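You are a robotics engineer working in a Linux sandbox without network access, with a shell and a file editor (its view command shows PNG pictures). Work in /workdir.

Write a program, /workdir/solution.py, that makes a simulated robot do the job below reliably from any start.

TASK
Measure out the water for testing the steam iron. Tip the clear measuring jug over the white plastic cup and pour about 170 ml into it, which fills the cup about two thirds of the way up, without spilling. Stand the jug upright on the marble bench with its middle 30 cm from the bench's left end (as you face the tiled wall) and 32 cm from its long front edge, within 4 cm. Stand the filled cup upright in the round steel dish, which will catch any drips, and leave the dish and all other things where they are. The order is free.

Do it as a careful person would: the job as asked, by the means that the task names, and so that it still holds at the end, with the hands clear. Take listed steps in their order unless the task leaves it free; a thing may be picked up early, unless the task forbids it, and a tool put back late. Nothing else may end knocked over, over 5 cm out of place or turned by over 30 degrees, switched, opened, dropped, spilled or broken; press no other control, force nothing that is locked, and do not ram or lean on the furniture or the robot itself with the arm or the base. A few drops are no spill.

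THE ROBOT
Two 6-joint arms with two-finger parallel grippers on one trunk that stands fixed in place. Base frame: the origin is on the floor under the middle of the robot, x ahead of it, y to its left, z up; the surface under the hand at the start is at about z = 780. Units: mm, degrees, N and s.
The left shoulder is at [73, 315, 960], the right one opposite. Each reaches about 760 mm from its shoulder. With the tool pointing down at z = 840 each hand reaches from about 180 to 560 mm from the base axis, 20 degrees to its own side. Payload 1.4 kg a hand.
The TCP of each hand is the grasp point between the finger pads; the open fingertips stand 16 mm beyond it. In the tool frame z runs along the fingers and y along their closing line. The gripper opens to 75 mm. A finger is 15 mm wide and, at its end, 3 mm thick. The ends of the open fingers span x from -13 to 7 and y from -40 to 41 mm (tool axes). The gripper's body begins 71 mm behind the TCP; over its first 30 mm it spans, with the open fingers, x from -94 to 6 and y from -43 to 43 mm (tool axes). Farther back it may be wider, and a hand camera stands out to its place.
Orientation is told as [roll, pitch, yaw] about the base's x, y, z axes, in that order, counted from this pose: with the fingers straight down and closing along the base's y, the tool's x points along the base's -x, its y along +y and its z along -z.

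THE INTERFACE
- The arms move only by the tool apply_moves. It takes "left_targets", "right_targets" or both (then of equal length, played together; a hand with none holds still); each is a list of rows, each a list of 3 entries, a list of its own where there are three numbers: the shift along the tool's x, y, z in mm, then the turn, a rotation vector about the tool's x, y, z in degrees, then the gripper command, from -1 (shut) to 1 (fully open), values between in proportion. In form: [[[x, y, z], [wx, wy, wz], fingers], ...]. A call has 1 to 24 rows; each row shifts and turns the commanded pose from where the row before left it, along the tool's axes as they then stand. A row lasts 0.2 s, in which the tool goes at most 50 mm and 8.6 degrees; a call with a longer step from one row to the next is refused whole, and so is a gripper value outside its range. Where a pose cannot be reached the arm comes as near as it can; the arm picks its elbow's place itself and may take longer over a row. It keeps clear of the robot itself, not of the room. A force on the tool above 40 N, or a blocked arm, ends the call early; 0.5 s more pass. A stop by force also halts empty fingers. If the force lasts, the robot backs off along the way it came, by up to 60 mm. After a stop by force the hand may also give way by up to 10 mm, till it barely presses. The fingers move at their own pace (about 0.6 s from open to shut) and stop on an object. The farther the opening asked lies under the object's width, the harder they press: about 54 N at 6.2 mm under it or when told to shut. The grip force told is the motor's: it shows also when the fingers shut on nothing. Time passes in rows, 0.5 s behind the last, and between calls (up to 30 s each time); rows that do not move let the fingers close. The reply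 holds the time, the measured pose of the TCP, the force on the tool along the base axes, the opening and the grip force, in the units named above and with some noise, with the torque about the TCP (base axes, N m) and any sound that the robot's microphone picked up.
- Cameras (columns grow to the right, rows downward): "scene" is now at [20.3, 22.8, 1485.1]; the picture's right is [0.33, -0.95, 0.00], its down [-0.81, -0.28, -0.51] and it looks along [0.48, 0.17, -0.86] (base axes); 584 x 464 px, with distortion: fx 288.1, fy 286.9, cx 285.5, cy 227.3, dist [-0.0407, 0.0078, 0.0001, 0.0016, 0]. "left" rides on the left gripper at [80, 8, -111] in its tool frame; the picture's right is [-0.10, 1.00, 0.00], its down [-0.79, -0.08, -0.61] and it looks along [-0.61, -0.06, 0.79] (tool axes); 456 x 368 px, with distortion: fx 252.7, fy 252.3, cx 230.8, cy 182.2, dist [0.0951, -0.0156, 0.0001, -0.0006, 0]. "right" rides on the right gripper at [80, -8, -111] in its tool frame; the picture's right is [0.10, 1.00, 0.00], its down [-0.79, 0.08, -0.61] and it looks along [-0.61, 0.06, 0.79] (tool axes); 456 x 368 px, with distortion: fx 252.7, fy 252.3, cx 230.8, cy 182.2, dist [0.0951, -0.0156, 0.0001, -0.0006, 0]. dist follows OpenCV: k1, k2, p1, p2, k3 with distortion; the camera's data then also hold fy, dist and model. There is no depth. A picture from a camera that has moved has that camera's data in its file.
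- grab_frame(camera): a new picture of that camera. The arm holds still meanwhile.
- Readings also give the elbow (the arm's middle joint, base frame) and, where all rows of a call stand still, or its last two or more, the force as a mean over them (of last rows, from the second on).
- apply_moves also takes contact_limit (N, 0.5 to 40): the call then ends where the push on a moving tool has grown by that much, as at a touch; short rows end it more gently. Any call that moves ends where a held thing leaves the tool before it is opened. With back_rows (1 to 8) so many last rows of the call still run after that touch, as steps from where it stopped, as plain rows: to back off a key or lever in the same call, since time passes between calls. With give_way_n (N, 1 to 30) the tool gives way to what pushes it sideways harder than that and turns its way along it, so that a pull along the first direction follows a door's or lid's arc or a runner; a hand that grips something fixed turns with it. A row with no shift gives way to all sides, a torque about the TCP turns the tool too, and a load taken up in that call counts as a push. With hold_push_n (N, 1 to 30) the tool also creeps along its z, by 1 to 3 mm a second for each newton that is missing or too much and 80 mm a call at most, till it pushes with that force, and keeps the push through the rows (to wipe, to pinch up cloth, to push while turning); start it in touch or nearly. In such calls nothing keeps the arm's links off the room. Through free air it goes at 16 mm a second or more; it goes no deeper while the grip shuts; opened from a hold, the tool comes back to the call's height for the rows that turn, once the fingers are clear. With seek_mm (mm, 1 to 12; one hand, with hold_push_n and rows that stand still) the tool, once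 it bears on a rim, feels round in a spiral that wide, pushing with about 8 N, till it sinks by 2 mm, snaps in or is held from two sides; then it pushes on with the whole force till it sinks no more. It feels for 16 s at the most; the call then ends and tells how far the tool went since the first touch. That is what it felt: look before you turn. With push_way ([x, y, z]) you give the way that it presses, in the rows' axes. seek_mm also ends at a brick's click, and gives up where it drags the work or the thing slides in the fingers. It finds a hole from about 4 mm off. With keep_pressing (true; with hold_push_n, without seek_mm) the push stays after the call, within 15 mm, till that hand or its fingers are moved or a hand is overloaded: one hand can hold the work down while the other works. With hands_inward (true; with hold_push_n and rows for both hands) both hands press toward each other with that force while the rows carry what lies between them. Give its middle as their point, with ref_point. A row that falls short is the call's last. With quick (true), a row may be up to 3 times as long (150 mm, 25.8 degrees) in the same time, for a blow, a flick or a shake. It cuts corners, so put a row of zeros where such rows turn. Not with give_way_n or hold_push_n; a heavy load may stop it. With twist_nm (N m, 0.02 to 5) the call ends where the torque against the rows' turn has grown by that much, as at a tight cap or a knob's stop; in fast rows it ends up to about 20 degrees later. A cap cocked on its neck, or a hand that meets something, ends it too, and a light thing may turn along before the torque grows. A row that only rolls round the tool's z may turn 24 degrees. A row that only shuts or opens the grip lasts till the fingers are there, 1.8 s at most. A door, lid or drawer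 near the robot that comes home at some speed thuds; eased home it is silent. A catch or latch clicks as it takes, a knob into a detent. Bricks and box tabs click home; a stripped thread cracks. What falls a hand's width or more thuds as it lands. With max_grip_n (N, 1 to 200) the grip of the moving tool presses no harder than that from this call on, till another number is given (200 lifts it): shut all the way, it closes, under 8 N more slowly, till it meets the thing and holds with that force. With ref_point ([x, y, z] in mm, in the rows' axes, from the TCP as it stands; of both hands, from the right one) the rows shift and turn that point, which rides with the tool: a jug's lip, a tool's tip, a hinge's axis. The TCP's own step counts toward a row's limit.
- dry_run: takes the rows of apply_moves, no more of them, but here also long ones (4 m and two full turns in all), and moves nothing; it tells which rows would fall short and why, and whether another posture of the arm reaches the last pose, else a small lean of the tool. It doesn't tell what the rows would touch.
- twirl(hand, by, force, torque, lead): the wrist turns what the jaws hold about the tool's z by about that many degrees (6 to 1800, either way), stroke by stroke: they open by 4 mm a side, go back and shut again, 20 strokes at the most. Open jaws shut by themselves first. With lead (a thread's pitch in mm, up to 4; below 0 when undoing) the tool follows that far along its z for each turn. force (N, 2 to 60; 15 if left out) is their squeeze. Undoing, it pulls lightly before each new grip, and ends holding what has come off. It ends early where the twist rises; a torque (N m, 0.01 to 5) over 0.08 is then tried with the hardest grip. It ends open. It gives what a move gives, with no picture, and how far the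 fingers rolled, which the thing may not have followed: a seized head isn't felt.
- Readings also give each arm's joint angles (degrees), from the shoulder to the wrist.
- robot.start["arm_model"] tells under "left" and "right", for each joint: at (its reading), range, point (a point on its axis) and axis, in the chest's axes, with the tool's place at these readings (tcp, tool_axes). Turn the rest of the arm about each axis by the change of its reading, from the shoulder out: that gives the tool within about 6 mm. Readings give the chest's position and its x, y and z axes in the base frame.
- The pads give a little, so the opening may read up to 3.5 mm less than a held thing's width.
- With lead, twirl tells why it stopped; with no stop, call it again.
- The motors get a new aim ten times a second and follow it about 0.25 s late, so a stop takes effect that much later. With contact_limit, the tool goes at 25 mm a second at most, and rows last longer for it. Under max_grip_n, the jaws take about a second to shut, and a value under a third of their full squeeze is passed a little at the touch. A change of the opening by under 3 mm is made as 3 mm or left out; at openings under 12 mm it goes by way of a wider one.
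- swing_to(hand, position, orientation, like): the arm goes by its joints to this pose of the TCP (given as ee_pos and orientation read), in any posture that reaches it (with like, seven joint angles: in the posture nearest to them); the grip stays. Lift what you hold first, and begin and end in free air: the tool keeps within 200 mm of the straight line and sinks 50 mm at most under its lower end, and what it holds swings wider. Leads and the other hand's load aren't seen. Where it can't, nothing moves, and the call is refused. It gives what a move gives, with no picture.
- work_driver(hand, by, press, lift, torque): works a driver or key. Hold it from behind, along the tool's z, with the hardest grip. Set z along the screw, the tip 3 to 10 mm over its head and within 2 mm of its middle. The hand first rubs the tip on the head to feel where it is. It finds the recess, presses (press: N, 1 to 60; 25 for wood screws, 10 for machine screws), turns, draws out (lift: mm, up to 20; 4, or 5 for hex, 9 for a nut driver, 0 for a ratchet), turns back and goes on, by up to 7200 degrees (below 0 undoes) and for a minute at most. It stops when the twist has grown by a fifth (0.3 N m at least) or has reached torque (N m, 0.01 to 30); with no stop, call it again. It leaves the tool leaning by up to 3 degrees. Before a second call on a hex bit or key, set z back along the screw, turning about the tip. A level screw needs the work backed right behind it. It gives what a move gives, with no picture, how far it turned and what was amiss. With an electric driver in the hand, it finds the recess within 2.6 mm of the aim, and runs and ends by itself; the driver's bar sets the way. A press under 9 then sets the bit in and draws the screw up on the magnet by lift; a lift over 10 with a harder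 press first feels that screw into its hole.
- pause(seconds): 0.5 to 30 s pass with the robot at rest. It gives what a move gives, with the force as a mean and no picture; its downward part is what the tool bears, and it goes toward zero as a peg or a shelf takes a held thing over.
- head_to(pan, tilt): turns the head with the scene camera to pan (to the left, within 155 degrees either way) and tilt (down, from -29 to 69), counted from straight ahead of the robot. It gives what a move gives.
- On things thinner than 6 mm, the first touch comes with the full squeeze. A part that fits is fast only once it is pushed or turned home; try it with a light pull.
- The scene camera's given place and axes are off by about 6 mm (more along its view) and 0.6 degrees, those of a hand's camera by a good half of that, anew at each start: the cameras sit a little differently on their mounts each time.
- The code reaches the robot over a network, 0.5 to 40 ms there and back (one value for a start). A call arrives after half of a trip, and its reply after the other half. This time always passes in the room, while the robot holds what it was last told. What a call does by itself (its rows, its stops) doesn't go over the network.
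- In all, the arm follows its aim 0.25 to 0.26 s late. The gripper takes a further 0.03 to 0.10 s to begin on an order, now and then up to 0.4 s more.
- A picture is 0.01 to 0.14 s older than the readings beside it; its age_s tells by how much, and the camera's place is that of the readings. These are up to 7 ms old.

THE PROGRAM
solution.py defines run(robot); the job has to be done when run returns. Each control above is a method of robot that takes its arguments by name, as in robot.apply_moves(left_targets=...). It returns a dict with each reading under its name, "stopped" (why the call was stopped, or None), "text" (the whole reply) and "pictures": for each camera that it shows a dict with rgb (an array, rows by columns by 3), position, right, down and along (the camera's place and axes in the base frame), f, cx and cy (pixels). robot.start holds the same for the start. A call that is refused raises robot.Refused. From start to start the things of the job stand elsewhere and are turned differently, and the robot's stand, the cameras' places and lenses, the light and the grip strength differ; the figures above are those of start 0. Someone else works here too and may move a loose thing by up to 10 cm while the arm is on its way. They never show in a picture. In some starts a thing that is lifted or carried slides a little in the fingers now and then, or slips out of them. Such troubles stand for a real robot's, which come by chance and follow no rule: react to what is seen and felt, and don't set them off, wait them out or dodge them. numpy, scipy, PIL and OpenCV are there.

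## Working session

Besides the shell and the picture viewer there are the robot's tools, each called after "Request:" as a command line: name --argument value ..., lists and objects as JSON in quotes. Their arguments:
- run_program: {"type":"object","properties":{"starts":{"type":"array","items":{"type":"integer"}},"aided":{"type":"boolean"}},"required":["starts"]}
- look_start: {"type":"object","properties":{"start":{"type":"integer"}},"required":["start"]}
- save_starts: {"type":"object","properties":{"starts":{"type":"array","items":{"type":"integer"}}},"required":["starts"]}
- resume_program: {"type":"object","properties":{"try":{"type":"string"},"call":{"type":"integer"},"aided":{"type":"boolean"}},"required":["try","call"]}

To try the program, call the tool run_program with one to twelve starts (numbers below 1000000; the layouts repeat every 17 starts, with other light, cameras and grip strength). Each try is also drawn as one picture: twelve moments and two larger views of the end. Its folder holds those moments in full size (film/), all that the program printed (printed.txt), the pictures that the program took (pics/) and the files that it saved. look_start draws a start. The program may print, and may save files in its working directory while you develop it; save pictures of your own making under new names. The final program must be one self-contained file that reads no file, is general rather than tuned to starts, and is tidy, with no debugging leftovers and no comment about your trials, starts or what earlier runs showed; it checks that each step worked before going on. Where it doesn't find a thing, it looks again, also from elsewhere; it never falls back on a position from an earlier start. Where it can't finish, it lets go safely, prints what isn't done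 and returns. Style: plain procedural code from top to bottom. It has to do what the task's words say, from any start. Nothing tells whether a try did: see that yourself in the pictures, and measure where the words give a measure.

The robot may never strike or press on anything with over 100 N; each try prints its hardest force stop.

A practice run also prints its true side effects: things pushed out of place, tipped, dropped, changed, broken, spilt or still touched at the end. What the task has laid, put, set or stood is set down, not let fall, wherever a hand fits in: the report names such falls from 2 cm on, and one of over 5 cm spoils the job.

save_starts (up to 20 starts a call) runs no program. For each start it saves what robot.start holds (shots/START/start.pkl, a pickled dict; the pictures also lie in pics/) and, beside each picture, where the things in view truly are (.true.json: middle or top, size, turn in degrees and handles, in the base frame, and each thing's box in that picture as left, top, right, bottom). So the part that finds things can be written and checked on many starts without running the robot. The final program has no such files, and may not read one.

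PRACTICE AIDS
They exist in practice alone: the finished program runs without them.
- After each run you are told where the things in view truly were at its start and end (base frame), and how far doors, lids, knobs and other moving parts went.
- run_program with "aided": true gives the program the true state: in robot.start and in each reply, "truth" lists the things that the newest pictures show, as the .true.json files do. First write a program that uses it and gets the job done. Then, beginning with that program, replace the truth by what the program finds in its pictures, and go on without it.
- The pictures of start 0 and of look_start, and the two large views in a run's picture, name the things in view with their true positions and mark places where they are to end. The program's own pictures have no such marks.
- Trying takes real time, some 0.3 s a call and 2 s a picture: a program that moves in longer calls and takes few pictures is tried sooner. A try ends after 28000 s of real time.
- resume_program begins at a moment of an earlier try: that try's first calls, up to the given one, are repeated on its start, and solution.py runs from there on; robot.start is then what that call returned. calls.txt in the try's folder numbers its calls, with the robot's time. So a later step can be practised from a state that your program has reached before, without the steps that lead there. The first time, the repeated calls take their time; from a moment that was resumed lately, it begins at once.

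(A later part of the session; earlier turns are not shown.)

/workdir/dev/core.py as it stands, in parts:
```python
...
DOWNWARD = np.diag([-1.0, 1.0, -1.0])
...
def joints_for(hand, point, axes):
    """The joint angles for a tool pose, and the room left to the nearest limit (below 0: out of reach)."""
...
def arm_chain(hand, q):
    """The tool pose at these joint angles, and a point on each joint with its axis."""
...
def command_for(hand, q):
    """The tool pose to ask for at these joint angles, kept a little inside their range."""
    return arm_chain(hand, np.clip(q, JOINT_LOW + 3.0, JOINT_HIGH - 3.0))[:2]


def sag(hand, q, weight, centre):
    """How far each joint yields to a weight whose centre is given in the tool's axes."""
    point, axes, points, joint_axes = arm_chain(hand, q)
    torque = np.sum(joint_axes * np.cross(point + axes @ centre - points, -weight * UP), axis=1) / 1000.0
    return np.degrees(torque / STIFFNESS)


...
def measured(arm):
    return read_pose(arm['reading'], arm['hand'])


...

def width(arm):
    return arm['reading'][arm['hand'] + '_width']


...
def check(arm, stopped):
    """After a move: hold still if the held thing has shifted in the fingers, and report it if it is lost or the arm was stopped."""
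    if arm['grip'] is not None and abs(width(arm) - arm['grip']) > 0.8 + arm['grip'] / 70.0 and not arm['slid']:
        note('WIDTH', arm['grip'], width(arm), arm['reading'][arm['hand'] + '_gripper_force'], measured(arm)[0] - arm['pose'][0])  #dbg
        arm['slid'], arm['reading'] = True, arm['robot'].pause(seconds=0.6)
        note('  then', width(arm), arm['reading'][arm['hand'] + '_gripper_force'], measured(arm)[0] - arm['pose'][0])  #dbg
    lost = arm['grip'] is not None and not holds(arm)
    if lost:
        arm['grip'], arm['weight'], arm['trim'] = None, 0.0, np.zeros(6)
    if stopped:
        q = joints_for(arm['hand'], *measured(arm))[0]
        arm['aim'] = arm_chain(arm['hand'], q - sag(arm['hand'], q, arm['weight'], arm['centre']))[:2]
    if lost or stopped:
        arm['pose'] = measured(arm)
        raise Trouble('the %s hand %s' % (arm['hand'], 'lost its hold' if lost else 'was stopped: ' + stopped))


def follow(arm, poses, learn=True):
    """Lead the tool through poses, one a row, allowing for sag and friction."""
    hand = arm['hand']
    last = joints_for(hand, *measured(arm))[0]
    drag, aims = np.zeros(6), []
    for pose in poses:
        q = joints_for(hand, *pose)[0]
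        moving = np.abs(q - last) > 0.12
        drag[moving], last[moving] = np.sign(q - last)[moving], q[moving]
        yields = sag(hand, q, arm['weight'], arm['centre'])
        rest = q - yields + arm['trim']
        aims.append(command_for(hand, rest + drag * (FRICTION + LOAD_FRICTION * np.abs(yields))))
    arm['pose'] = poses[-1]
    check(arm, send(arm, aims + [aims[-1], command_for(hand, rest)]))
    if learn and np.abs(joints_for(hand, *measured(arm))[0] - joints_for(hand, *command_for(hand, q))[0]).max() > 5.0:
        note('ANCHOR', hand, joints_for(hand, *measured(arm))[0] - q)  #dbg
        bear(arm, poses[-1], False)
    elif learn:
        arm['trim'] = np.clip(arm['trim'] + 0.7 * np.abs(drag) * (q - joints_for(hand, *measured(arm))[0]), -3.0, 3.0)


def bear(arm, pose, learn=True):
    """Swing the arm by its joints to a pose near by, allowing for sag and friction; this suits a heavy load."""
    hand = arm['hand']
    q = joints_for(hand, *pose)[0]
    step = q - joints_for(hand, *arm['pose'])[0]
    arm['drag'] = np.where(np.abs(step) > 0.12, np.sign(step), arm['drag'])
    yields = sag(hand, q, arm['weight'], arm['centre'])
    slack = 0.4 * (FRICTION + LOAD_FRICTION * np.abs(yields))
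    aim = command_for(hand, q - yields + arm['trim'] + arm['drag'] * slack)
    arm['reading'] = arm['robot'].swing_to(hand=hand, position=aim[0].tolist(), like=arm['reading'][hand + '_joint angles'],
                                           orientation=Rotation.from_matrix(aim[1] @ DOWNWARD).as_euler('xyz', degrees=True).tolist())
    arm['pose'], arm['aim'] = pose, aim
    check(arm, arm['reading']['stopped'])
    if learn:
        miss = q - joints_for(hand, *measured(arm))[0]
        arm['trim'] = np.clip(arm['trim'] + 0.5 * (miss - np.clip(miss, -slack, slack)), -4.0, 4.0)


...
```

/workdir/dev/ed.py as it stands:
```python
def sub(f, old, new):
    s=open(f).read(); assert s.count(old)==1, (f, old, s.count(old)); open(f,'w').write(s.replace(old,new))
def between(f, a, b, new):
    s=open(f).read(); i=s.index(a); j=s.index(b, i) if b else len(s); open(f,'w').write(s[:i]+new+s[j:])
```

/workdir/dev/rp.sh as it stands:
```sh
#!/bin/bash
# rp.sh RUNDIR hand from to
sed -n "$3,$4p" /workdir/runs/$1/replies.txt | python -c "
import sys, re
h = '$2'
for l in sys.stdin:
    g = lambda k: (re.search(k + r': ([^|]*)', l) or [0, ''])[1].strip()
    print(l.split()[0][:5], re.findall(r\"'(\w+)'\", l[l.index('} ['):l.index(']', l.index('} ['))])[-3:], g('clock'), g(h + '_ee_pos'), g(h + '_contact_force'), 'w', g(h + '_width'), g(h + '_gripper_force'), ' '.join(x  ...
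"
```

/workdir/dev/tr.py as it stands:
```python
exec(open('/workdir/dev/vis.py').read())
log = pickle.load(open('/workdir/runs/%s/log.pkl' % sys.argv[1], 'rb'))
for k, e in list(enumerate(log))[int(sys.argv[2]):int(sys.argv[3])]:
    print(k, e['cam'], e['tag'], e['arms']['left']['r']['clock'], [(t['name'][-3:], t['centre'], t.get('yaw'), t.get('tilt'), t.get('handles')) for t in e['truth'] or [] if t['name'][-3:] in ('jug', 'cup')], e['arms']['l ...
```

```bash
cd /workdir/dev; cat see.py
```

```text
# ---------------------------------------------------------------- seeing

JUG_FOOT, JUG_TOP, JUG_WALL, JUG_FLOOR = 48.1, 58.7, 1.8, 4.0
SPOUT_REACH, SPOUT_WIDTH, USUAL_LEVEL = 12.0, 17.5, 80.0
HANDLE_LINE = np.vstack([[[-60.0, 131.5], [-68.0, 131.5], [-75.7, 131.5], [-82.6, 130.2], [-88.8, 126.1], [-92.9, 119.9]],
                         np.linspace([-94.2, 113.0], [-91.5, 32.0], 10)])
HANDLE_THICK, HANDLE_WIDE, HANDLE_ROUND = 4.8, 10.0, 3.0
# Corners of a finger (from its inner face) and of the gripper's body, in the tool's axes.
FINGER = np.array([[8.2, 25.0, -62.0], [3.7, 7.0, -4.0], [3.7, 3.7, 17.0], [-14.2, 1.0, 14.0], [-34.0, -1.3, -38.0], [5.0, 0.0, -70.0], [5.0, 27.0, -70.0]])
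GRIPPER_BODY = np.array([[x, y, z] for x, z in ((10.0, -66.0), (30.0, -85.0)) for y in (-45.0, 45.0)])


def study(picture):
    """A picture without its distortion, as maps of lightness, of tint toward teal and of edge directions, from blurred to sharp."""
    lens = np.array([[picture['f'], 0.0, picture['cx']], [0.0, picture['fy'], picture['cy']], [0.0, 0.0, 1.0]])
    maps = cv2.initUndistortRectifyMap(lens, np.array(picture['dist'], float), None, lens, picture['rgb'].shape[1::-1], cv2.CV_32FC1)
    logs = np.log(cv2.GaussianBlur(picture['rgb'].astype(np.float32), (0, 0), 0.6) + 12.0)
    inside = cv2.erode(cv2.remap(np.ones_like(logs[..., 0]), *maps, cv2.INTER_NEAREST), np.ones((3, 3)))
    logs = cv2.remap(logs, *maps, cv2.INTER_LINEAR, borderMode=cv2.BORDER_REPLICATE)
    gx, gy = cv2.Sobel(logs, -1, 1, 0) / 8.0, cv2.Sobel(logs, -1, 0, 1) / 8.0
    xx, xy, yy = (gx * gx).mean(axis=2), (gx * gy).mean(axis=2), (gy * gy).mean(axis=2)
    usual = xx + yy + cv2.GaussianBlur(xx + yy, (0, 0), 2.0) + 15.0 * np.percentile((xx + yy)[inside > 0], 25) + 0.004 ** 2
    edges = np.dstack([1.5 * (yy - xx) / usual, -3.0 * xy / usual, inside]) * inside[..., None]
    return {'position': np.array(picture['position'], float), 'lens': lens @ np.array([picture['right'], picture['down'], picture['along']]),
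            'edges': [cv2.GaussianBlur(edges, (0, 0), blur) for blur in (3.0, 1.6, 0.6)],
            'light': logs.mean(axis=2), 'teal': logs[..., 1:].mean(axis=2) - logs[..., 0]}


def project(picture, points):
    """The pixels (column, row) of points in the base frame."""
    points = np.asarray(points, np.float32)
    camera = np.column_stack([picture['lens'], -picture['lens'] @ picture['position']])
    return cv2.perspectiveTransform(points.reshape(-1, 1, 3), camera).reshape(*points.shape[:-1], 2)


def sample(image, pixels, outside=0.0):
    return cv2.remap(image, pixels, None, cv2.INTER_LINEAR, borderValue=(outside,) * 4)


def circle(radius, height, first=0.0, last=360.0, count=36):
    angles = np.radians(np.linspace(first, last, count + 1))
    return np.column_stack([radius * np.cos(angles), radius * np.sin(angles), height + 0.0 * angles])


def pieces_of(curves):
    return np.concatenate([np.stack([curve[:-1], curve[1:]], axis=1) for curve in curves])


def flanks(foot, top, height, eye, count):
    """The two sides of a tapered vessel as the eye sees them, and the near arc of its foot."""
    spread = np.degrees(np.arccos(np.clip((foot + (top - foot) * eye[2] / height) / flat(eye), -1.0, 1.0)))
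    first, last = heading(eye) - spread, heading(eye) + spread
    sides = [np.linspace(foot * way(angle), top * way(angle) + height * UP, count + 1) for angle in (first, last)]
    return sides + [circle(foot, 0.5, first, last, count)]


def jug_radius(height):
    return JUG_FOOT + (JUG_TOP - JUG_FOOT) * height / LIP[2]


# Each outline is a list of curves in the thing's own axes, as seen from an eye given in those axes.

def cup_outline(eye):
    half = 180.0 if eye[2] > CUP_HEIGHT else 75.0
    return [circle(CUP_TOP - 0.8, CUP_HEIGHT, heading(eye) - half, heading(eye) + half, int(half / 5.0))] + flanks(CUP_FOOT, CUP_TOP, CUP_HEIGHT - 3.0, eye, 10)


def near_cup_outline(eye):
    """From close above, both edges of the cup's rim show."""
    return [circle(radius, CUP_HEIGHT - 0.5, count=30) for radius in (34.5, 38.0)] + flanks(CUP_FOOT, CUP_TOP - 0.5, CUP_HEIGHT - 3.0, eye, 10)


def dish_outline(eye):
    return [circle(DISH_TOP - 1.0, DISH_HEIGHT - 3.5), circle(63.5, DISH_FLOOR, heading(eye) + 80.0, heading(eye) + 280.0, 20)]


def body_outline(eye):
    return [circle(JUG_TOP, LIP[2], count=60)] + flanks(JUG_FOOT, JUG_TOP, LIP[2], eye, 16)


def water_outline(eye, level):
    """The edge of the water in the upright jug; from below, the water itself bends the far half out of place."""
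    half = 180.0 if eye[2] > level else 72.0
    return [circle(jug_radius(level) - JUG_WALL, level, heading(eye) - half, heading(eye) + half, int(half / 5.0))]


def jug_outline(eye):
    spout = SPOUT_REACH * np.exp(-(np.linspace(-180.0, 180.0, 61) / SPOUT_WIDTH) ** 2)
    centre = np.insert(HANDLE_LINE, 1, 0.0, axis=1)
    along = np.gradient(centre, axis=0)
    outward, normal = [v / np.linalg.norm(v, axis=1, keepdims=True) for v in (np.cross(along, [0.0, 1.0, 0.0]), np.cross(along, eye - centre))]
    offset = (HANDLE_ROUND * normal + (HANDLE_THICK - HANDLE_ROUND) * np.sign(np.sum(normal * outward, axis=1, keepdims=True)) * outward
              + (HANDLE_WIDE - HANDLE_ROUND) * np.sign(normal * [0.0, 1.0, 0.0]))
    floor = [circle(JUG_FOOT - 2.4, JUG_FLOOR, heading(eye) - 70.0, heading(eye) + 70.0, 12)] if eye[2] < USUAL_LEVEL else []
    return [circle(JUG_TOP + spout, LIP[2], -180.0, 180.0, 60), centre + offset, centre - offset] + body_outline(eye)[1:] + floor


def agreement(picture, pieces, sharpness):
    """How well placed pieces of outline lie along the picture's edges, from -1 to 1, and the share of them that is in view."""
    ends = project(picture, pieces)
    dx, dy = np.moveaxis(ends[..., 1, :] - ends[..., 0, :], -1, 0)
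    edges = sample(picture['edges'][sharpness], (ends[..., 0, :] + ends[..., 1, :]) / 2.0)
    along = (edges[..., 0] * (dx * dx - dy * dy) + edges[..., 1] * 2.0 * dx * dy) / (dx * dx + dy * dy + 1e-9)
    return along.mean(axis=1), edges[..., 2].mean(axis=1)


def fit(picture, outline, foot, axes, spread, level=None, rounds=18, count=240):
    """The pose near the given one at which an outline lies best on the picture's edges, found by narrowing random tries.

    spread holds what may be expected of the shifts (mm) and turns (degrees) in the base frame, and of the jug's water level.
    """
    random, middle = RANDOM, np.array([0.0, 0.0, 60.0])
    mean, scatter = np.zeros(7), np.eye(7)
    for step in range(rounds + 1):
        tries = np.vstack([mean, random.multivariate_normal(mean, scatter, count * (step < rounds))])
        changes = tries * spread
        turned = Rotation.from_rotvec(changes[:, 3:6], degrees=True).as_matrix() @ axes
        feet = foot + axes @ middle + changes[:, :3] - turned @ middle
        eye = (picture['position'] - feet[0]) @ turned[0]
        water = water_outline(eye, level) if level else []
        pieces = pieces_of(outline(eye) + water)
        pieces = (pieces.reshape(-1, 3) @ turned.transpose(0, 2, 1) + feet[:, None]).reshape(len(feet), -1, 2, 3)
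        if level:
            pieces[:, 1 - len(water[0]):] += (turned[:, :, 2] * changes[:, 6:])[:, None, None]
        scores, shown = agreement(picture, pieces, min(3 * step // rounds, 2))
        best = tries[np.argsort(0.002 * np.sum(tries ** 2, axis=1) - scores)[:count // 8]]
        mean, scatter = best.mean(axis=0), 0.3 * scatter + 0.7 * (best - mean).T @ (best - mean) / len(best)
    return {'foot': feet[0], 'axes': turned[0], 'level': level and level + changes[0, 6], 'score': scores[0] / max(shown[0], 0.55)}


def best_of(fits):
    return max(fits, key=lambda found: found['score'])


def search(picture, outline, foot, axes, spread, level=None, rounds=21, count=400):
    """The best fit of a thing in a hand's picture when the camera may point some degrees away from where it is read to."""
    camera = picture['position']
    sight, eye = foot + 60.0 * UP - camera, (camera - foot) @ axes
    across = way(heading(sight) + 90.0)
    angles = np.array(list(itertools.product(np.arange(-11.0, 11.1, 0.8), repeat=2)))
    turns = Rotation.from_rotvec(angles @ [across, np.cross(sight, across) / np.linalg.norm(sight)], degrees=True).as_matrix()
    pieces = pieces_of(outline(eye) + (water_outline(eye, level) if level else [])) @ axes.T + foot - camera
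    scores = agreement(picture, pieces @ turns.transpose(0, 2, 1)[:, None] + camera, 0)[0]
    fits = [fit(picture, outline, foot, axes, spread, level, rounds, count)]
    for _ in range(3):
        best = np.argmax(scores)
        fits.append(fit(picture, outline, camera + turns[best] @ (foot - camera), turns[best] @ axes, np.multiply(spread, 0.7), level, rounds, count))
        scores[np.linalg.norm(angles - angles[best], axis=1) < 2.5] = -1.0
    note('[%s]' % ' '.join('%.2f' % f['score'] for f in fits), end=' ')  #dbg
    return best_of(fits)


def fit_handle(picture, body):
    """The fit of the whole jug, from a fit of its round body and a search for its handle and spout."""
    turns = [body['axes'] @ turn(UP, angle) for angle in range(0, 360, 3)]
    pieces = [pieces_of(jug_outline((picture['position'] - body['foot']) @ axes)) @ axes.T + body['foot'] for axes in turns]
    scores = agreement(picture, np.array(pieces), 1)[0]
    peaks = [k for k in np.argsort(-scores) if scores[k] >= max(scores[k - 1], scores[(k + 1) % len(scores)])]
    return best_of([fit(picture, jug_outline, body['foot'], turns[k], [3, 3, 3, 1.5, 1.5, 3, 2], body['level'], 12, 160) for k in peaks[:3]])


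def hand_picture(arm):
    """A picture of the hand's camera. Open fingers tell where the camera truly sits; the gripper's own edges are blotted out."""
    hand = arm['hand']
    reply = arm['robot'].grab_frame(camera=hand)
    return hand_view(reply['pictures'][hand], read_pose(arm['reading'], hand), arm['reading'][hand + '_width'])


def hand_view(picture, pose, width):
    picture = study(picture)
    fingers = [(FINGER + [0.0, width / 2.0, 0.0]) * [1.0, side, 1.0] for side in (1.0, -1.0)]
    if width > 30.0:
        edges = [np.linspace(finger[k], finger[k + 1], 9) for finger in fingers for k in (0, 1, 3)]
        found = fit(picture, lambda eye: edges, *pose, [2.5, 2.5, 2.5, 0, 0, 0, 0], None, 12, 160)
        if found['score'] > 0.45:
            picture['position'] = picture['position'] + pose[0] - found['foot']
    free = np.ones(picture['light'].shape, np.float32)
    for corners in fingers + [GRIPPER_BODY]:
        cv2.fillConvexPoly(free, cv2.convexHull(project(picture, pose[0] + corners @ pose[1].T).astype(np.int32)), 0.0)
    picture['edges'] = [edges * cv2.erode(free, np.ones((7, 7)))[..., None] for edges in picture['edges']]
    return picture


def find_bench(picture):
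    """The bench's front left corner, where two long edges of the light top meet, the heading of its depth and the jug's goal; empty if unsure."""
    cell, half = 5.0, 260
    x, y = np.meshgrid(*[cell * np.arange(-half, half + 1)] * 2, indexing='ij')
    plan = sample(picture['light'], project(picture, np.dstack([x, y, np.full(x.shape, BENCH_Z)])), np.nan)
    brightest, best, bench = np.nanpercentile(plan, 95), 0.5, {}
    for depth in np.arange(-80.0, 80.1, 1.0):
        turned = cv2.warpAffine(plan, cv2.getRotationMatrix2D((half, half), -depth, 1.0), plan.shape, borderValue=np.nan)
        light = np.clip((turned - brightest + 1.1) / 0.4, 0.0, 1.0)
        front = np.clip((np.roll(turned, -1, 0) - np.roll(turned, 1, 0)) / 0.25, -1.0, 1.0) * np.roll(light, -2, 0)
        end = np.clip((np.roll(turned, 1, 1) - np.roll(turned, -1, 1)) / 0.25, -1.0, 1.0) * np.roll(light, 2, 1)
        front = cv2.blur(np.nan_to_num(front), (160, 1), anchor=(159, 0), borderType=cv2.BORDER_CONSTANT)
        end = cv2.blur(np.nan_to_num(end), (1, 140), anchor=(0, 0), borderType=cv2.BORDER_CONSTANT)
        scores = (np.maximum(front, 0.0) * np.maximum(end, 0.0))[half:]
        ahead, aside = np.unravel_index(np.argmax(scores), scores.shape)
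        if scores[ahead, aside] > best:
            best, corner = scores[ahead, aside], cell * (ahead * way(depth) + (aside - half) * way(depth + 90.0)) + BENCH_Z * UP
            bench = {'corner': corner, 'depth': depth, 'goal': corner + GOAL_FROM_FRONT * way(depth) + GOAL_FROM_END * way(depth - 90.0)}
    return bench


def likeness(picture, name, feet, turned, level):
    """From 0 to 1: whether the jug's water, the inside of the cup or the wall of the dish is as dark and tinted as it should be."""
    part, beside, light, teal = {
        'jug': (circle(40.0, level), circle(72.0, level), -0.27, 0.04),
        'cup': (circle(34.0, 78.0, 130.0, 230.0), np.vstack([circle(48.0, CUP_HEIGHT, 70.0, 290.0), circle(42.0, 0.0, -110.0, 110.0)]), -0.27, -0.06),
        'dish': (circle(69.0, 26.0, 100.0, 260.0), circle(50.0, DISH_FLOOR), -0.8, -0.08)}[name]
    part, beside = [project(picture, ring[::2] @ turned.transpose(0, 2, 1) + feet[:, None]) for ring in (part, beside)]
    shares = [(np.median(sample(picture[kind], part), axis=1) - np.percentile(sample(picture[kind], beside), rank, axis=1)) / usual
              for kind, rank, usual in (('light', 70, light), ('teal', 50, teal))]
    return np.prod(np.interp(shares, [0.0, 0.5, 1.8, 2.6], [0.0, 1.0, 1.0, 0.0]), axis=0)


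def scan(picture, name, places, level):
    """The best fit of the jug, the cup or the dish standing at one of these places; None if it isn't seen there."""
    outline, water, enough = {'jug': (body_outline, level, 0.35), 'cup': (cup_outline, None, 0.36), 'dish': (dish_outline, None, 0.5)}[name]
    eyes = picture['position'] - places
    turned = Rotation.from_euler('z', np.arctan2(eyes[:, 1], eyes[:, 0])[:, None]).as_matrix()
    alike = likeness(picture, name, places, turned, level)
    kept = np.argsort(-alike)[:1500]
    pieces = pieces_of(outline(np.array([np.median(np.hypot(eyes[kept, 0], eyes[kept, 1])), 0.0, eyes[0, 2]])))
    scores = alike[kept] * agreement(picture, pieces @ turned[kept].transpose(0, 2, 1)[:, None] + places[kept, None, None], 1)[0]
    fits = []
    for _ in range(3):
        best = kept[np.argmax(scores)]
        found = fit(picture, outline, places[best], turned[best], [5, 5, 1.5, 0, 0, 0, 8], water, 9, 120)
        fits.append(dict(found, score=found['score'] * likeness(picture, name, found['foot'][None], turned[best][None], level)[0]))
        scores[np.linalg.norm(places[kept] - places[best], axis=1) < 25.0] = -1.0
    return best_of(fits) if best_of(fits)['score'] > enough else None


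def in_place(picture, name, place, level):
    """The fit of a thing where it was last known to stand, though it is partly hidden or looks odd there; None if it isn't there."""
    outline, water, spread, enough = {'jug': (body_outline, level, 6, 0.45), 'cup': (cup_outline, None, 6, 0.45), 'dish': (dish_outline, None, 2, 0.25)}[name]
    found = fit(picture, outline, place, np.eye(3), [spread, spread, 0, 0, 0, 0, 4], water)
    return found if found['score'] > enough and flat(found['foot'] - place) < 4.0 * spread else None


def cup_inside(height):
    return CUP_FOOT - 1.5 + (CUP_TOP - CUP_FOOT) * height / CUP_HEIGHT


def waterline(picture, cup):
    """The height of the water in the cup, where its far wall turns darker and more teal; 0 if none shows."""
    eye = (picture['position'] - cup['foot']) @ cup['axes']
    angles, heights = np.radians(heading(eye) + np.arange(110.0, 251.0, 2.5))[:, None], np.arange(0.0, 95.0, 0.5)
    wall = np.dstack([cup_inside(heights) * np.cos(angles), cup_inside(heights) * np.sin(angles), heights + 0.0 * angles])
    at_rim = wall + (eye - wall) * ((CUP_HEIGHT - heights) / (eye[2] - heights))[:, None]
    shown = cv2.erode(np.uint8(np.hypot(at_rim[..., 0], at_rim[..., 1]) < CUP_TOP - 2.5), np.ones((1, 13))) * (heights > 14.0)
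    pixels = project(picture, wall @ cup['axes'].T + cup['foot'])
    kernel = np.concatenate([np.ones(8), [0.0], -np.ones(8)])[None] / 8.0
    teal, light = [np.sum(np.tanh(cv2.filter2D(sample(picture[kind], pixels), -1, kernel) / usual) * shown, axis=0)
                   / np.maximum(shown.sum(axis=0), 15) for kind, usual in (('teal', 0.04), ('light', -0.1))]
    steps = np.sqrt(np.maximum(teal, 0.0) * np.maximum(light, 0.0))
    note('wl %.2f' % steps.max(), end=' ')  #dbg
    return float(heights[np.argmax(steps)]) if steps.max() > 0.38 else 0.0
```

```bash
cd /workdir/dev; python tr.py 059_start44 28 41 | cut -c1-260; ./rp.sh 059_start44 right 118 135; ls ../runs/059_start44 ../runs/059_start44/film
```

```text
28 left serve_jug lower_jug 134.8 [('jug', [549.0, 258.0, 854.0], -125.0, 3, [[502.0, 192.0, 858.0]]), ('cup', [415.0, 98.0, 830.0], 126.0, 0, None)] [499.3, 194.1, 862.7]
29 scene survey 149.3 [('jug', [551.0, 259.0, 852.0], -124.0, 0, [[506.0, 192.0, 860.0]]), ('cup', [415.0, 98.0, 830.0], 126.0, 0, None)] [99.2, 527.0, 1011.5]
30 right serve_cup close_in 160.6 [('jug', [551.0, 259.0, 852.0], -124.0, 0, [[506.0, 192.0, 860.0]]), ('cup', [415.0, 98.0, 830.0], 126.0, 0, None)] [99.2, 526.7, 1011.1]
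31 right serve_cup close_in 164.5 [('jug', [551.0, 259.0, 852.0], -124.0, 0, [[506.0, 192.0, 860.0]]), ('cup', [415.0, 98.0, 830.0], 126.0, 0, None)] [99.0, 526.9, 1011.0]
32 right serve_cup close_in 169.7 [('jug', [551.0, 259.0, 852.0], -124.0, 0, [[506.0, 192.0, 860.0]]), ('cup', [415.0, 98.0, 830.0], 126.0, 0, None)] [99.0, 526.8, 1010.9]
33 scene survey 199.1 [('jug', [551.0, 259.0, 852.0], -124.0, 0, [[506.0, 192.0, 860.0]]), ('cup', [418.0, 101.0, 830.0], 125.0, 0, None)] [99.0, 526.5, 1010.4]
34 right serve_cup close_in 210.3 [('jug', [551.0, 259.0, 852.0], -124.0, 0, [[506.0, 192.0, 860.0]]), ('cup', [418.0, 101.0, 830.0], 125.0, 0, None)] [99.0, 526.4, 1010.3]
35 right serve_cup close_in 213.1 [('jug', [551.0, 259.0, 852.0], -124.0, 0, [[506.0, 192.0, 860.0]]), ('cup', [418.0, 101.0, 830.0], 125.0, 0, None)] [99.0, 526.4, 1010.3]
36 right serve_cup close_in 216.1 [('jug', [551.0, 259.0, 852.0], -124.0, 0, [[506.0, 192.0, 860.0]]), ('cup', [418.0, 101.0, 830.0], 125.0, 0, None)] [99.1, 526.4, 1010.3]
37 scene serve_cup 224.4 [('jug', [551.0, 259.0, 852.0], -124.0, 0, [[506.0, 192.0, 860.0]]), ('cup', [415.0, 98.0, 849.0], 125.0, 1, None)] [99.1, 526.4, 1010.2]
38 scene serve_cup 234.7 [('jug', [551.0, 259.0, 852.0], -124.0, 0, [[506.0, 192.0, 860.0]]), ('cup', [377.0, -168.0, 871.0], 146.0, 59, None)] [99.1, 526.4, 1010.2]
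39 scene survey 253.7 [('jug', [551.0, 259.0, 852.0], -124.0, 0, [[506.0, 192.0, 860.0]]), ('cup', [421.0, 56.0, 830.0], 124.0, 0, None)] [99.1, 526.3, 1010.1]
40 right serve_cup close_in 268.1 [('jug', [551.0, 259.0, 852.0], -124.0, 0, [[506.0, 192.0, 860.0]]), ('cup', [421.0, 56.0, 830.0], 124.0, 0, None)] [99.1, 526.3, 1010.1]
apply ['glide', 'follow', 'send'] 218.1 [404.8, 104.6, 858.5] [0.1, 0.8, -1.3] w 75.0 0.0 
apply ['glide', 'follow', 'send'] 219.2 [406.9, 106.4, 861.6] [-0.9, -1.6, 0.8] w 75.0 0.0 
apply ['glide', 'follow', 'send'] 220.3 [406.1, 107.0, 861.1] [-1.5, -3.9, 1.0] w 75.0 0.2 
apply ['grasp', 'set_fingers', 'send'] 222.5 [405.7, 107.9, 861.5] [-0.3, -0.8, 0.7] w 69.2 16.2 
apply ['bring_cup', 'follow', 'send'] 224.4 [404.3, 104.8, 881.5] [1.3, 0.3, -3.6] w 69.2 17.0 
apply ['bring_cup', 'follow', 'send'] 227.0 [385.2, -9.3, 890.8] [-1.1, 1.6, 0.0] w 69.2 16.6 
apply ['bring_cup', 'follow', 'send'] 229.1 [384.6, -10.4, 924.1] [1.8, 0.5, -0.2] w 69.2 16.3 
apply ['glide', 'follow', 'send'] 232.5 [352.5, -208.0, 930.7] [-3.0, 2.5, -1.6] w 71.7 8.4 
pause ['glide', 'follow', 'check'] 233.6 [352.5, -207.8, 930.8] [-1.0, 1.0, -1.4] w 71.7 8.4 
apply ['glide', 'follow', 'send'] 234.7 [352.5, -209.5, 927.8] [-2.5, 2.2, -2.7] w 71.7 8.7 
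apply ['glide', 'follow', 'send'] 239.5 [404.8, 69.1, 938.1] [1.2, 1.1, 0.1] w 49.3 0.0  stopped in row 15 (right hand): the held thing left the tool; the commanded pose is now the measured one

apply ['withdraw', 'set_fingers', 'send'] 241.2 [405.2, 68.7, 937.9] [-0.5, 0.3, -0.4] w 75.0 0.1 
apply ['withdraw', 'follow', 'send'] 243.9 [360.0, 13.1, 931.8] [0.1, 1.3, -1.6] w 75.0 0.1 
apply ['travel', 'follow', 'send'] 249.5 [256.6, -527.2, 1045.3] [0.1, 0.6, -0.1] w 75.0 0.1 
apply ['travel', 'follow', 'send'] 252.6 [98.4, -535.7, 1033.8] [-0.9, -2.2, 3.0] w 75.0 0.1 
head_ ['_run_code', 'run', 'survey'] 253.7 [98.4, -535.8, 1033.8] [-0.8, -0.1, -0.5] w 75.0 0.0 
apply ['travel', 'follow', 'send'] 260.0 [392.8, -68.6, 920.7] [1.4, -0.3, 1.4] w 75.0 0.0 
apply ['travel', 'follow', 'send'] 263.5 [344.2, -12.3, 819.4] [-1.7, -1.0, 8.5] w 75.0 0.0 
../runs/059_start44:
calls.txt
dbg.txt
film
film.png
log.pkl
pics
printed.txt
replies.txt
solution.py

../runs/059_start44/film:
00_0s.png
01_22s.png
02_47s.png
03_68s.png
04_91s.png
05_116s.png
06_148s.png
07_178s.png
08_210s.png
09_235s.png
10_280s.png
11_315s.png
```

View /workdir/runs/059_start44/film/09_235s.png

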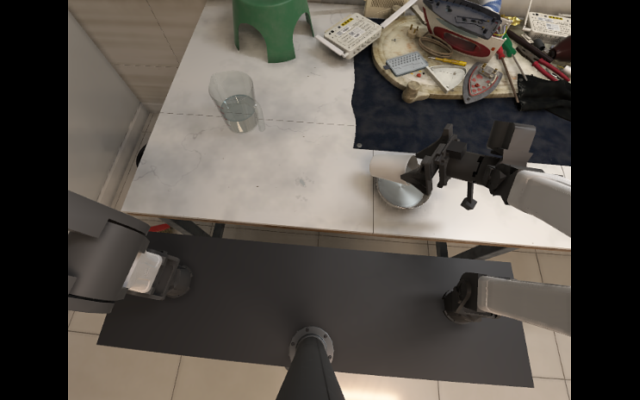

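```bash
cd /workdir/dev; for f in core plan see job; do cp $f.py old/${f}_ctx8a.py; done; cat plan4.py marg.py; python - <<'E'
from ed import *
# core: swing helper, re-anchor after a stop
sub('core.py', '''    if stopped:
        q = joints_for(arm['hand'], *measured(arm))[0]
        arm['aim'] = arm_chain(arm['hand'], q - sag(arm['hand'], q, arm['weight'], arm['centre']))[:2]
    if lost or stopped:
        arm['pose'] = measured(arm)
        raise''', '''    if lost or stopped:
        arm['pose'] = measured(arm)
        q = joints_for(arm['hand'], *arm['pose'])[0]
        swing(arm, command_for(arm['hand'], q - sag(arm['hand'], q, arm['weight'], arm['centre'])))
        raise''')
sub('core.py', '''def width(arm):''', '''def swing(arm, aim):
    """Command a pose outright, by the joints. Gives the reason if the robot stopped early."""
    angles = Rotation.from_matrix(aim[1] @ DOWNWARD).as_euler('xyz', degrees=True)
    arm['reading'] = arm['robot'].swing_to(hand=arm['hand'], position=aim[0].tolist(), orientation=angles.tolist(),
                                           like=arm['reading'][arm['hand'] + '_joint angles'])
    arm['aim'] = aim
    return arm['reading']['stopped']


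def width(arm):''')
between('core.py', "    aim = command_for(hand, q - yields + arm['trim'] + arm['drag'] * slack)", "    if learn:\n        miss", '''    stopped = swing(arm, command_for(hand, q - yields + arm['trim'] + arm['drag'] * slack))
    arm['pose'] = pose
    check(arm, stopped)
''')
E
cat ed.py; sed -n '/^def bear/,/^def line/p' core.py
```

```text
exec(open('/workdir/dev/lay.py').read()); import time, pickle, os
P=pickle.load(open('/tmp/pours.pkl','rb')) if os.path.exists('/tmp/pours.pkl') else {}
for i in range(17):
    S=layout(i); s=plan_side(S)
    if i not in P: P[i]=plan_pour(S,s,7,48)
    a,w=P[i]; t0=time.time()
    ready=pouring(S['cup'],a,31,0); rb=arm_balls('right',w); th=obstacles(S,'cup','dish')
    c1=plan_carry((S['jug']+42*UP,S['spout'],0),ready,s,7,th,rb); w1=WHY['carry']
    st=plan_stand(S,s,5.5)
    c2=plan_carry(ready,(st[0]+42*UP,st[1],0),s,5.5,th,rb); w2=WHY['carry']
    print(i,s,'jug',S['jug'][:2].astype(int),'cup',S['cup'][:2].astype(int),'ready',ready[0].astype(int),'edge %.0f'%((ready[0]-S['corner'])@way(S['depth'])),len(c1),w1,'|',len(c2),w2,'%.1fs'%(time.time()-t0),flush=True)
pickle.dump(P,open('/tmp/pours.pkl','wb'))
exec(open('/workdir/dev/vis.py').read())
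for i in range(17):
    S = layout(i)
    o=[]
    for side in (1, -1):
        pose = holding((S['jug'], S['spout'], 0.0), side, 0.0)
        poses = [pose, drawn_back(pose, 60.0)]
        room = min(joints_for('left', *pose)[1] for pose in poses)
        gap = gap_to(np.vstack([arm_balls('left', pose) for pose in poses]), obstacles(S, 'cup', 'dish'))
        o.append((room + min(gap, 20.0), round(room), round(gap), side))
    pose = plan_look(S)
    lean, take, put = plan_cup(S)
    S2 = dict(S); st = plan_stand(S, max(o)[3], 5.5); S2['jug'], S2['spout'] = st[:2]
    lean, take, put = plan_cup(S2); c=[]
    for foot, toward, others in ((S['cup'], take, ('jug','dish')), (S['dish'] + 14*UP, put, ('jug',))):
        poses = [cup_pose(foot + rise * UP, toward, lean, back) for back, rise in ((0, 0), (0, 60), (70, 0), (70, 60))]
        c.append((round(min(joints_for('right', *pose)[1] for pose in poses)), round(gap_to(np.vstack([arm_balls('right', pose) for pose in poses]), obstacles(S2, *others)))))
    print(i, 'jug', S['jug'][:2].round(), 'cup', S['cup'][:2].round(), 'dish', S['dish'][:2].round(), 'goal', S['goal'][:2].round(), 'side', max(o)[1:], 'look', round(joints_for('left', *pose)[1]), round(gap_to(arm_balls('left', pose), obstacles(S, 'cup', 'dish', 'jug'))), 'cup', lean, c)
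def sub(f, old, new):
    s=open(f).read(); assert s.count(old)==1, (f, old, s.count(old)); open(f,'w').write(s.replace(old,new))
def between(f, a, b, new):
    s=open(f).read(); i=s.index(a); j=s.index(b, i) if b else len(s); open(f,'w').write(s[:i]+new+s[j:])
def bear(arm, pose, learn=True):
    """Swing the arm by its joints to a pose near by, allowing for sag and friction; this suits a heavy load."""
    hand = arm['hand']
    q = joints_for(hand, *pose)[0]
    step = q - joints_for(hand, *arm['pose'])[0]
    arm['drag'] = np.where(np.abs(step) > 0.12, np.sign(step), arm['drag'])
    yields = sag(hand, q, arm['weight'], arm['centre'])
    slack = 0.4 * (FRICTION + LOAD_FRICTION * np.abs(yields))
    stopped = swing(arm, command_for(hand, q - yields + arm['trim'] + arm['drag'] * slack))
    arm['pose'] = pose
    check(arm, stopped)
    if learn:
        miss = q - joints_for(hand, *measured(arm))[0]
        arm['trim'] = np.clip(arm['trim'] + 0.5 * (miss - np.clip(miss, -slack, slack)), -4.0, 4.0)


def line(start, end, speed=25.0, spin=5.0):
```

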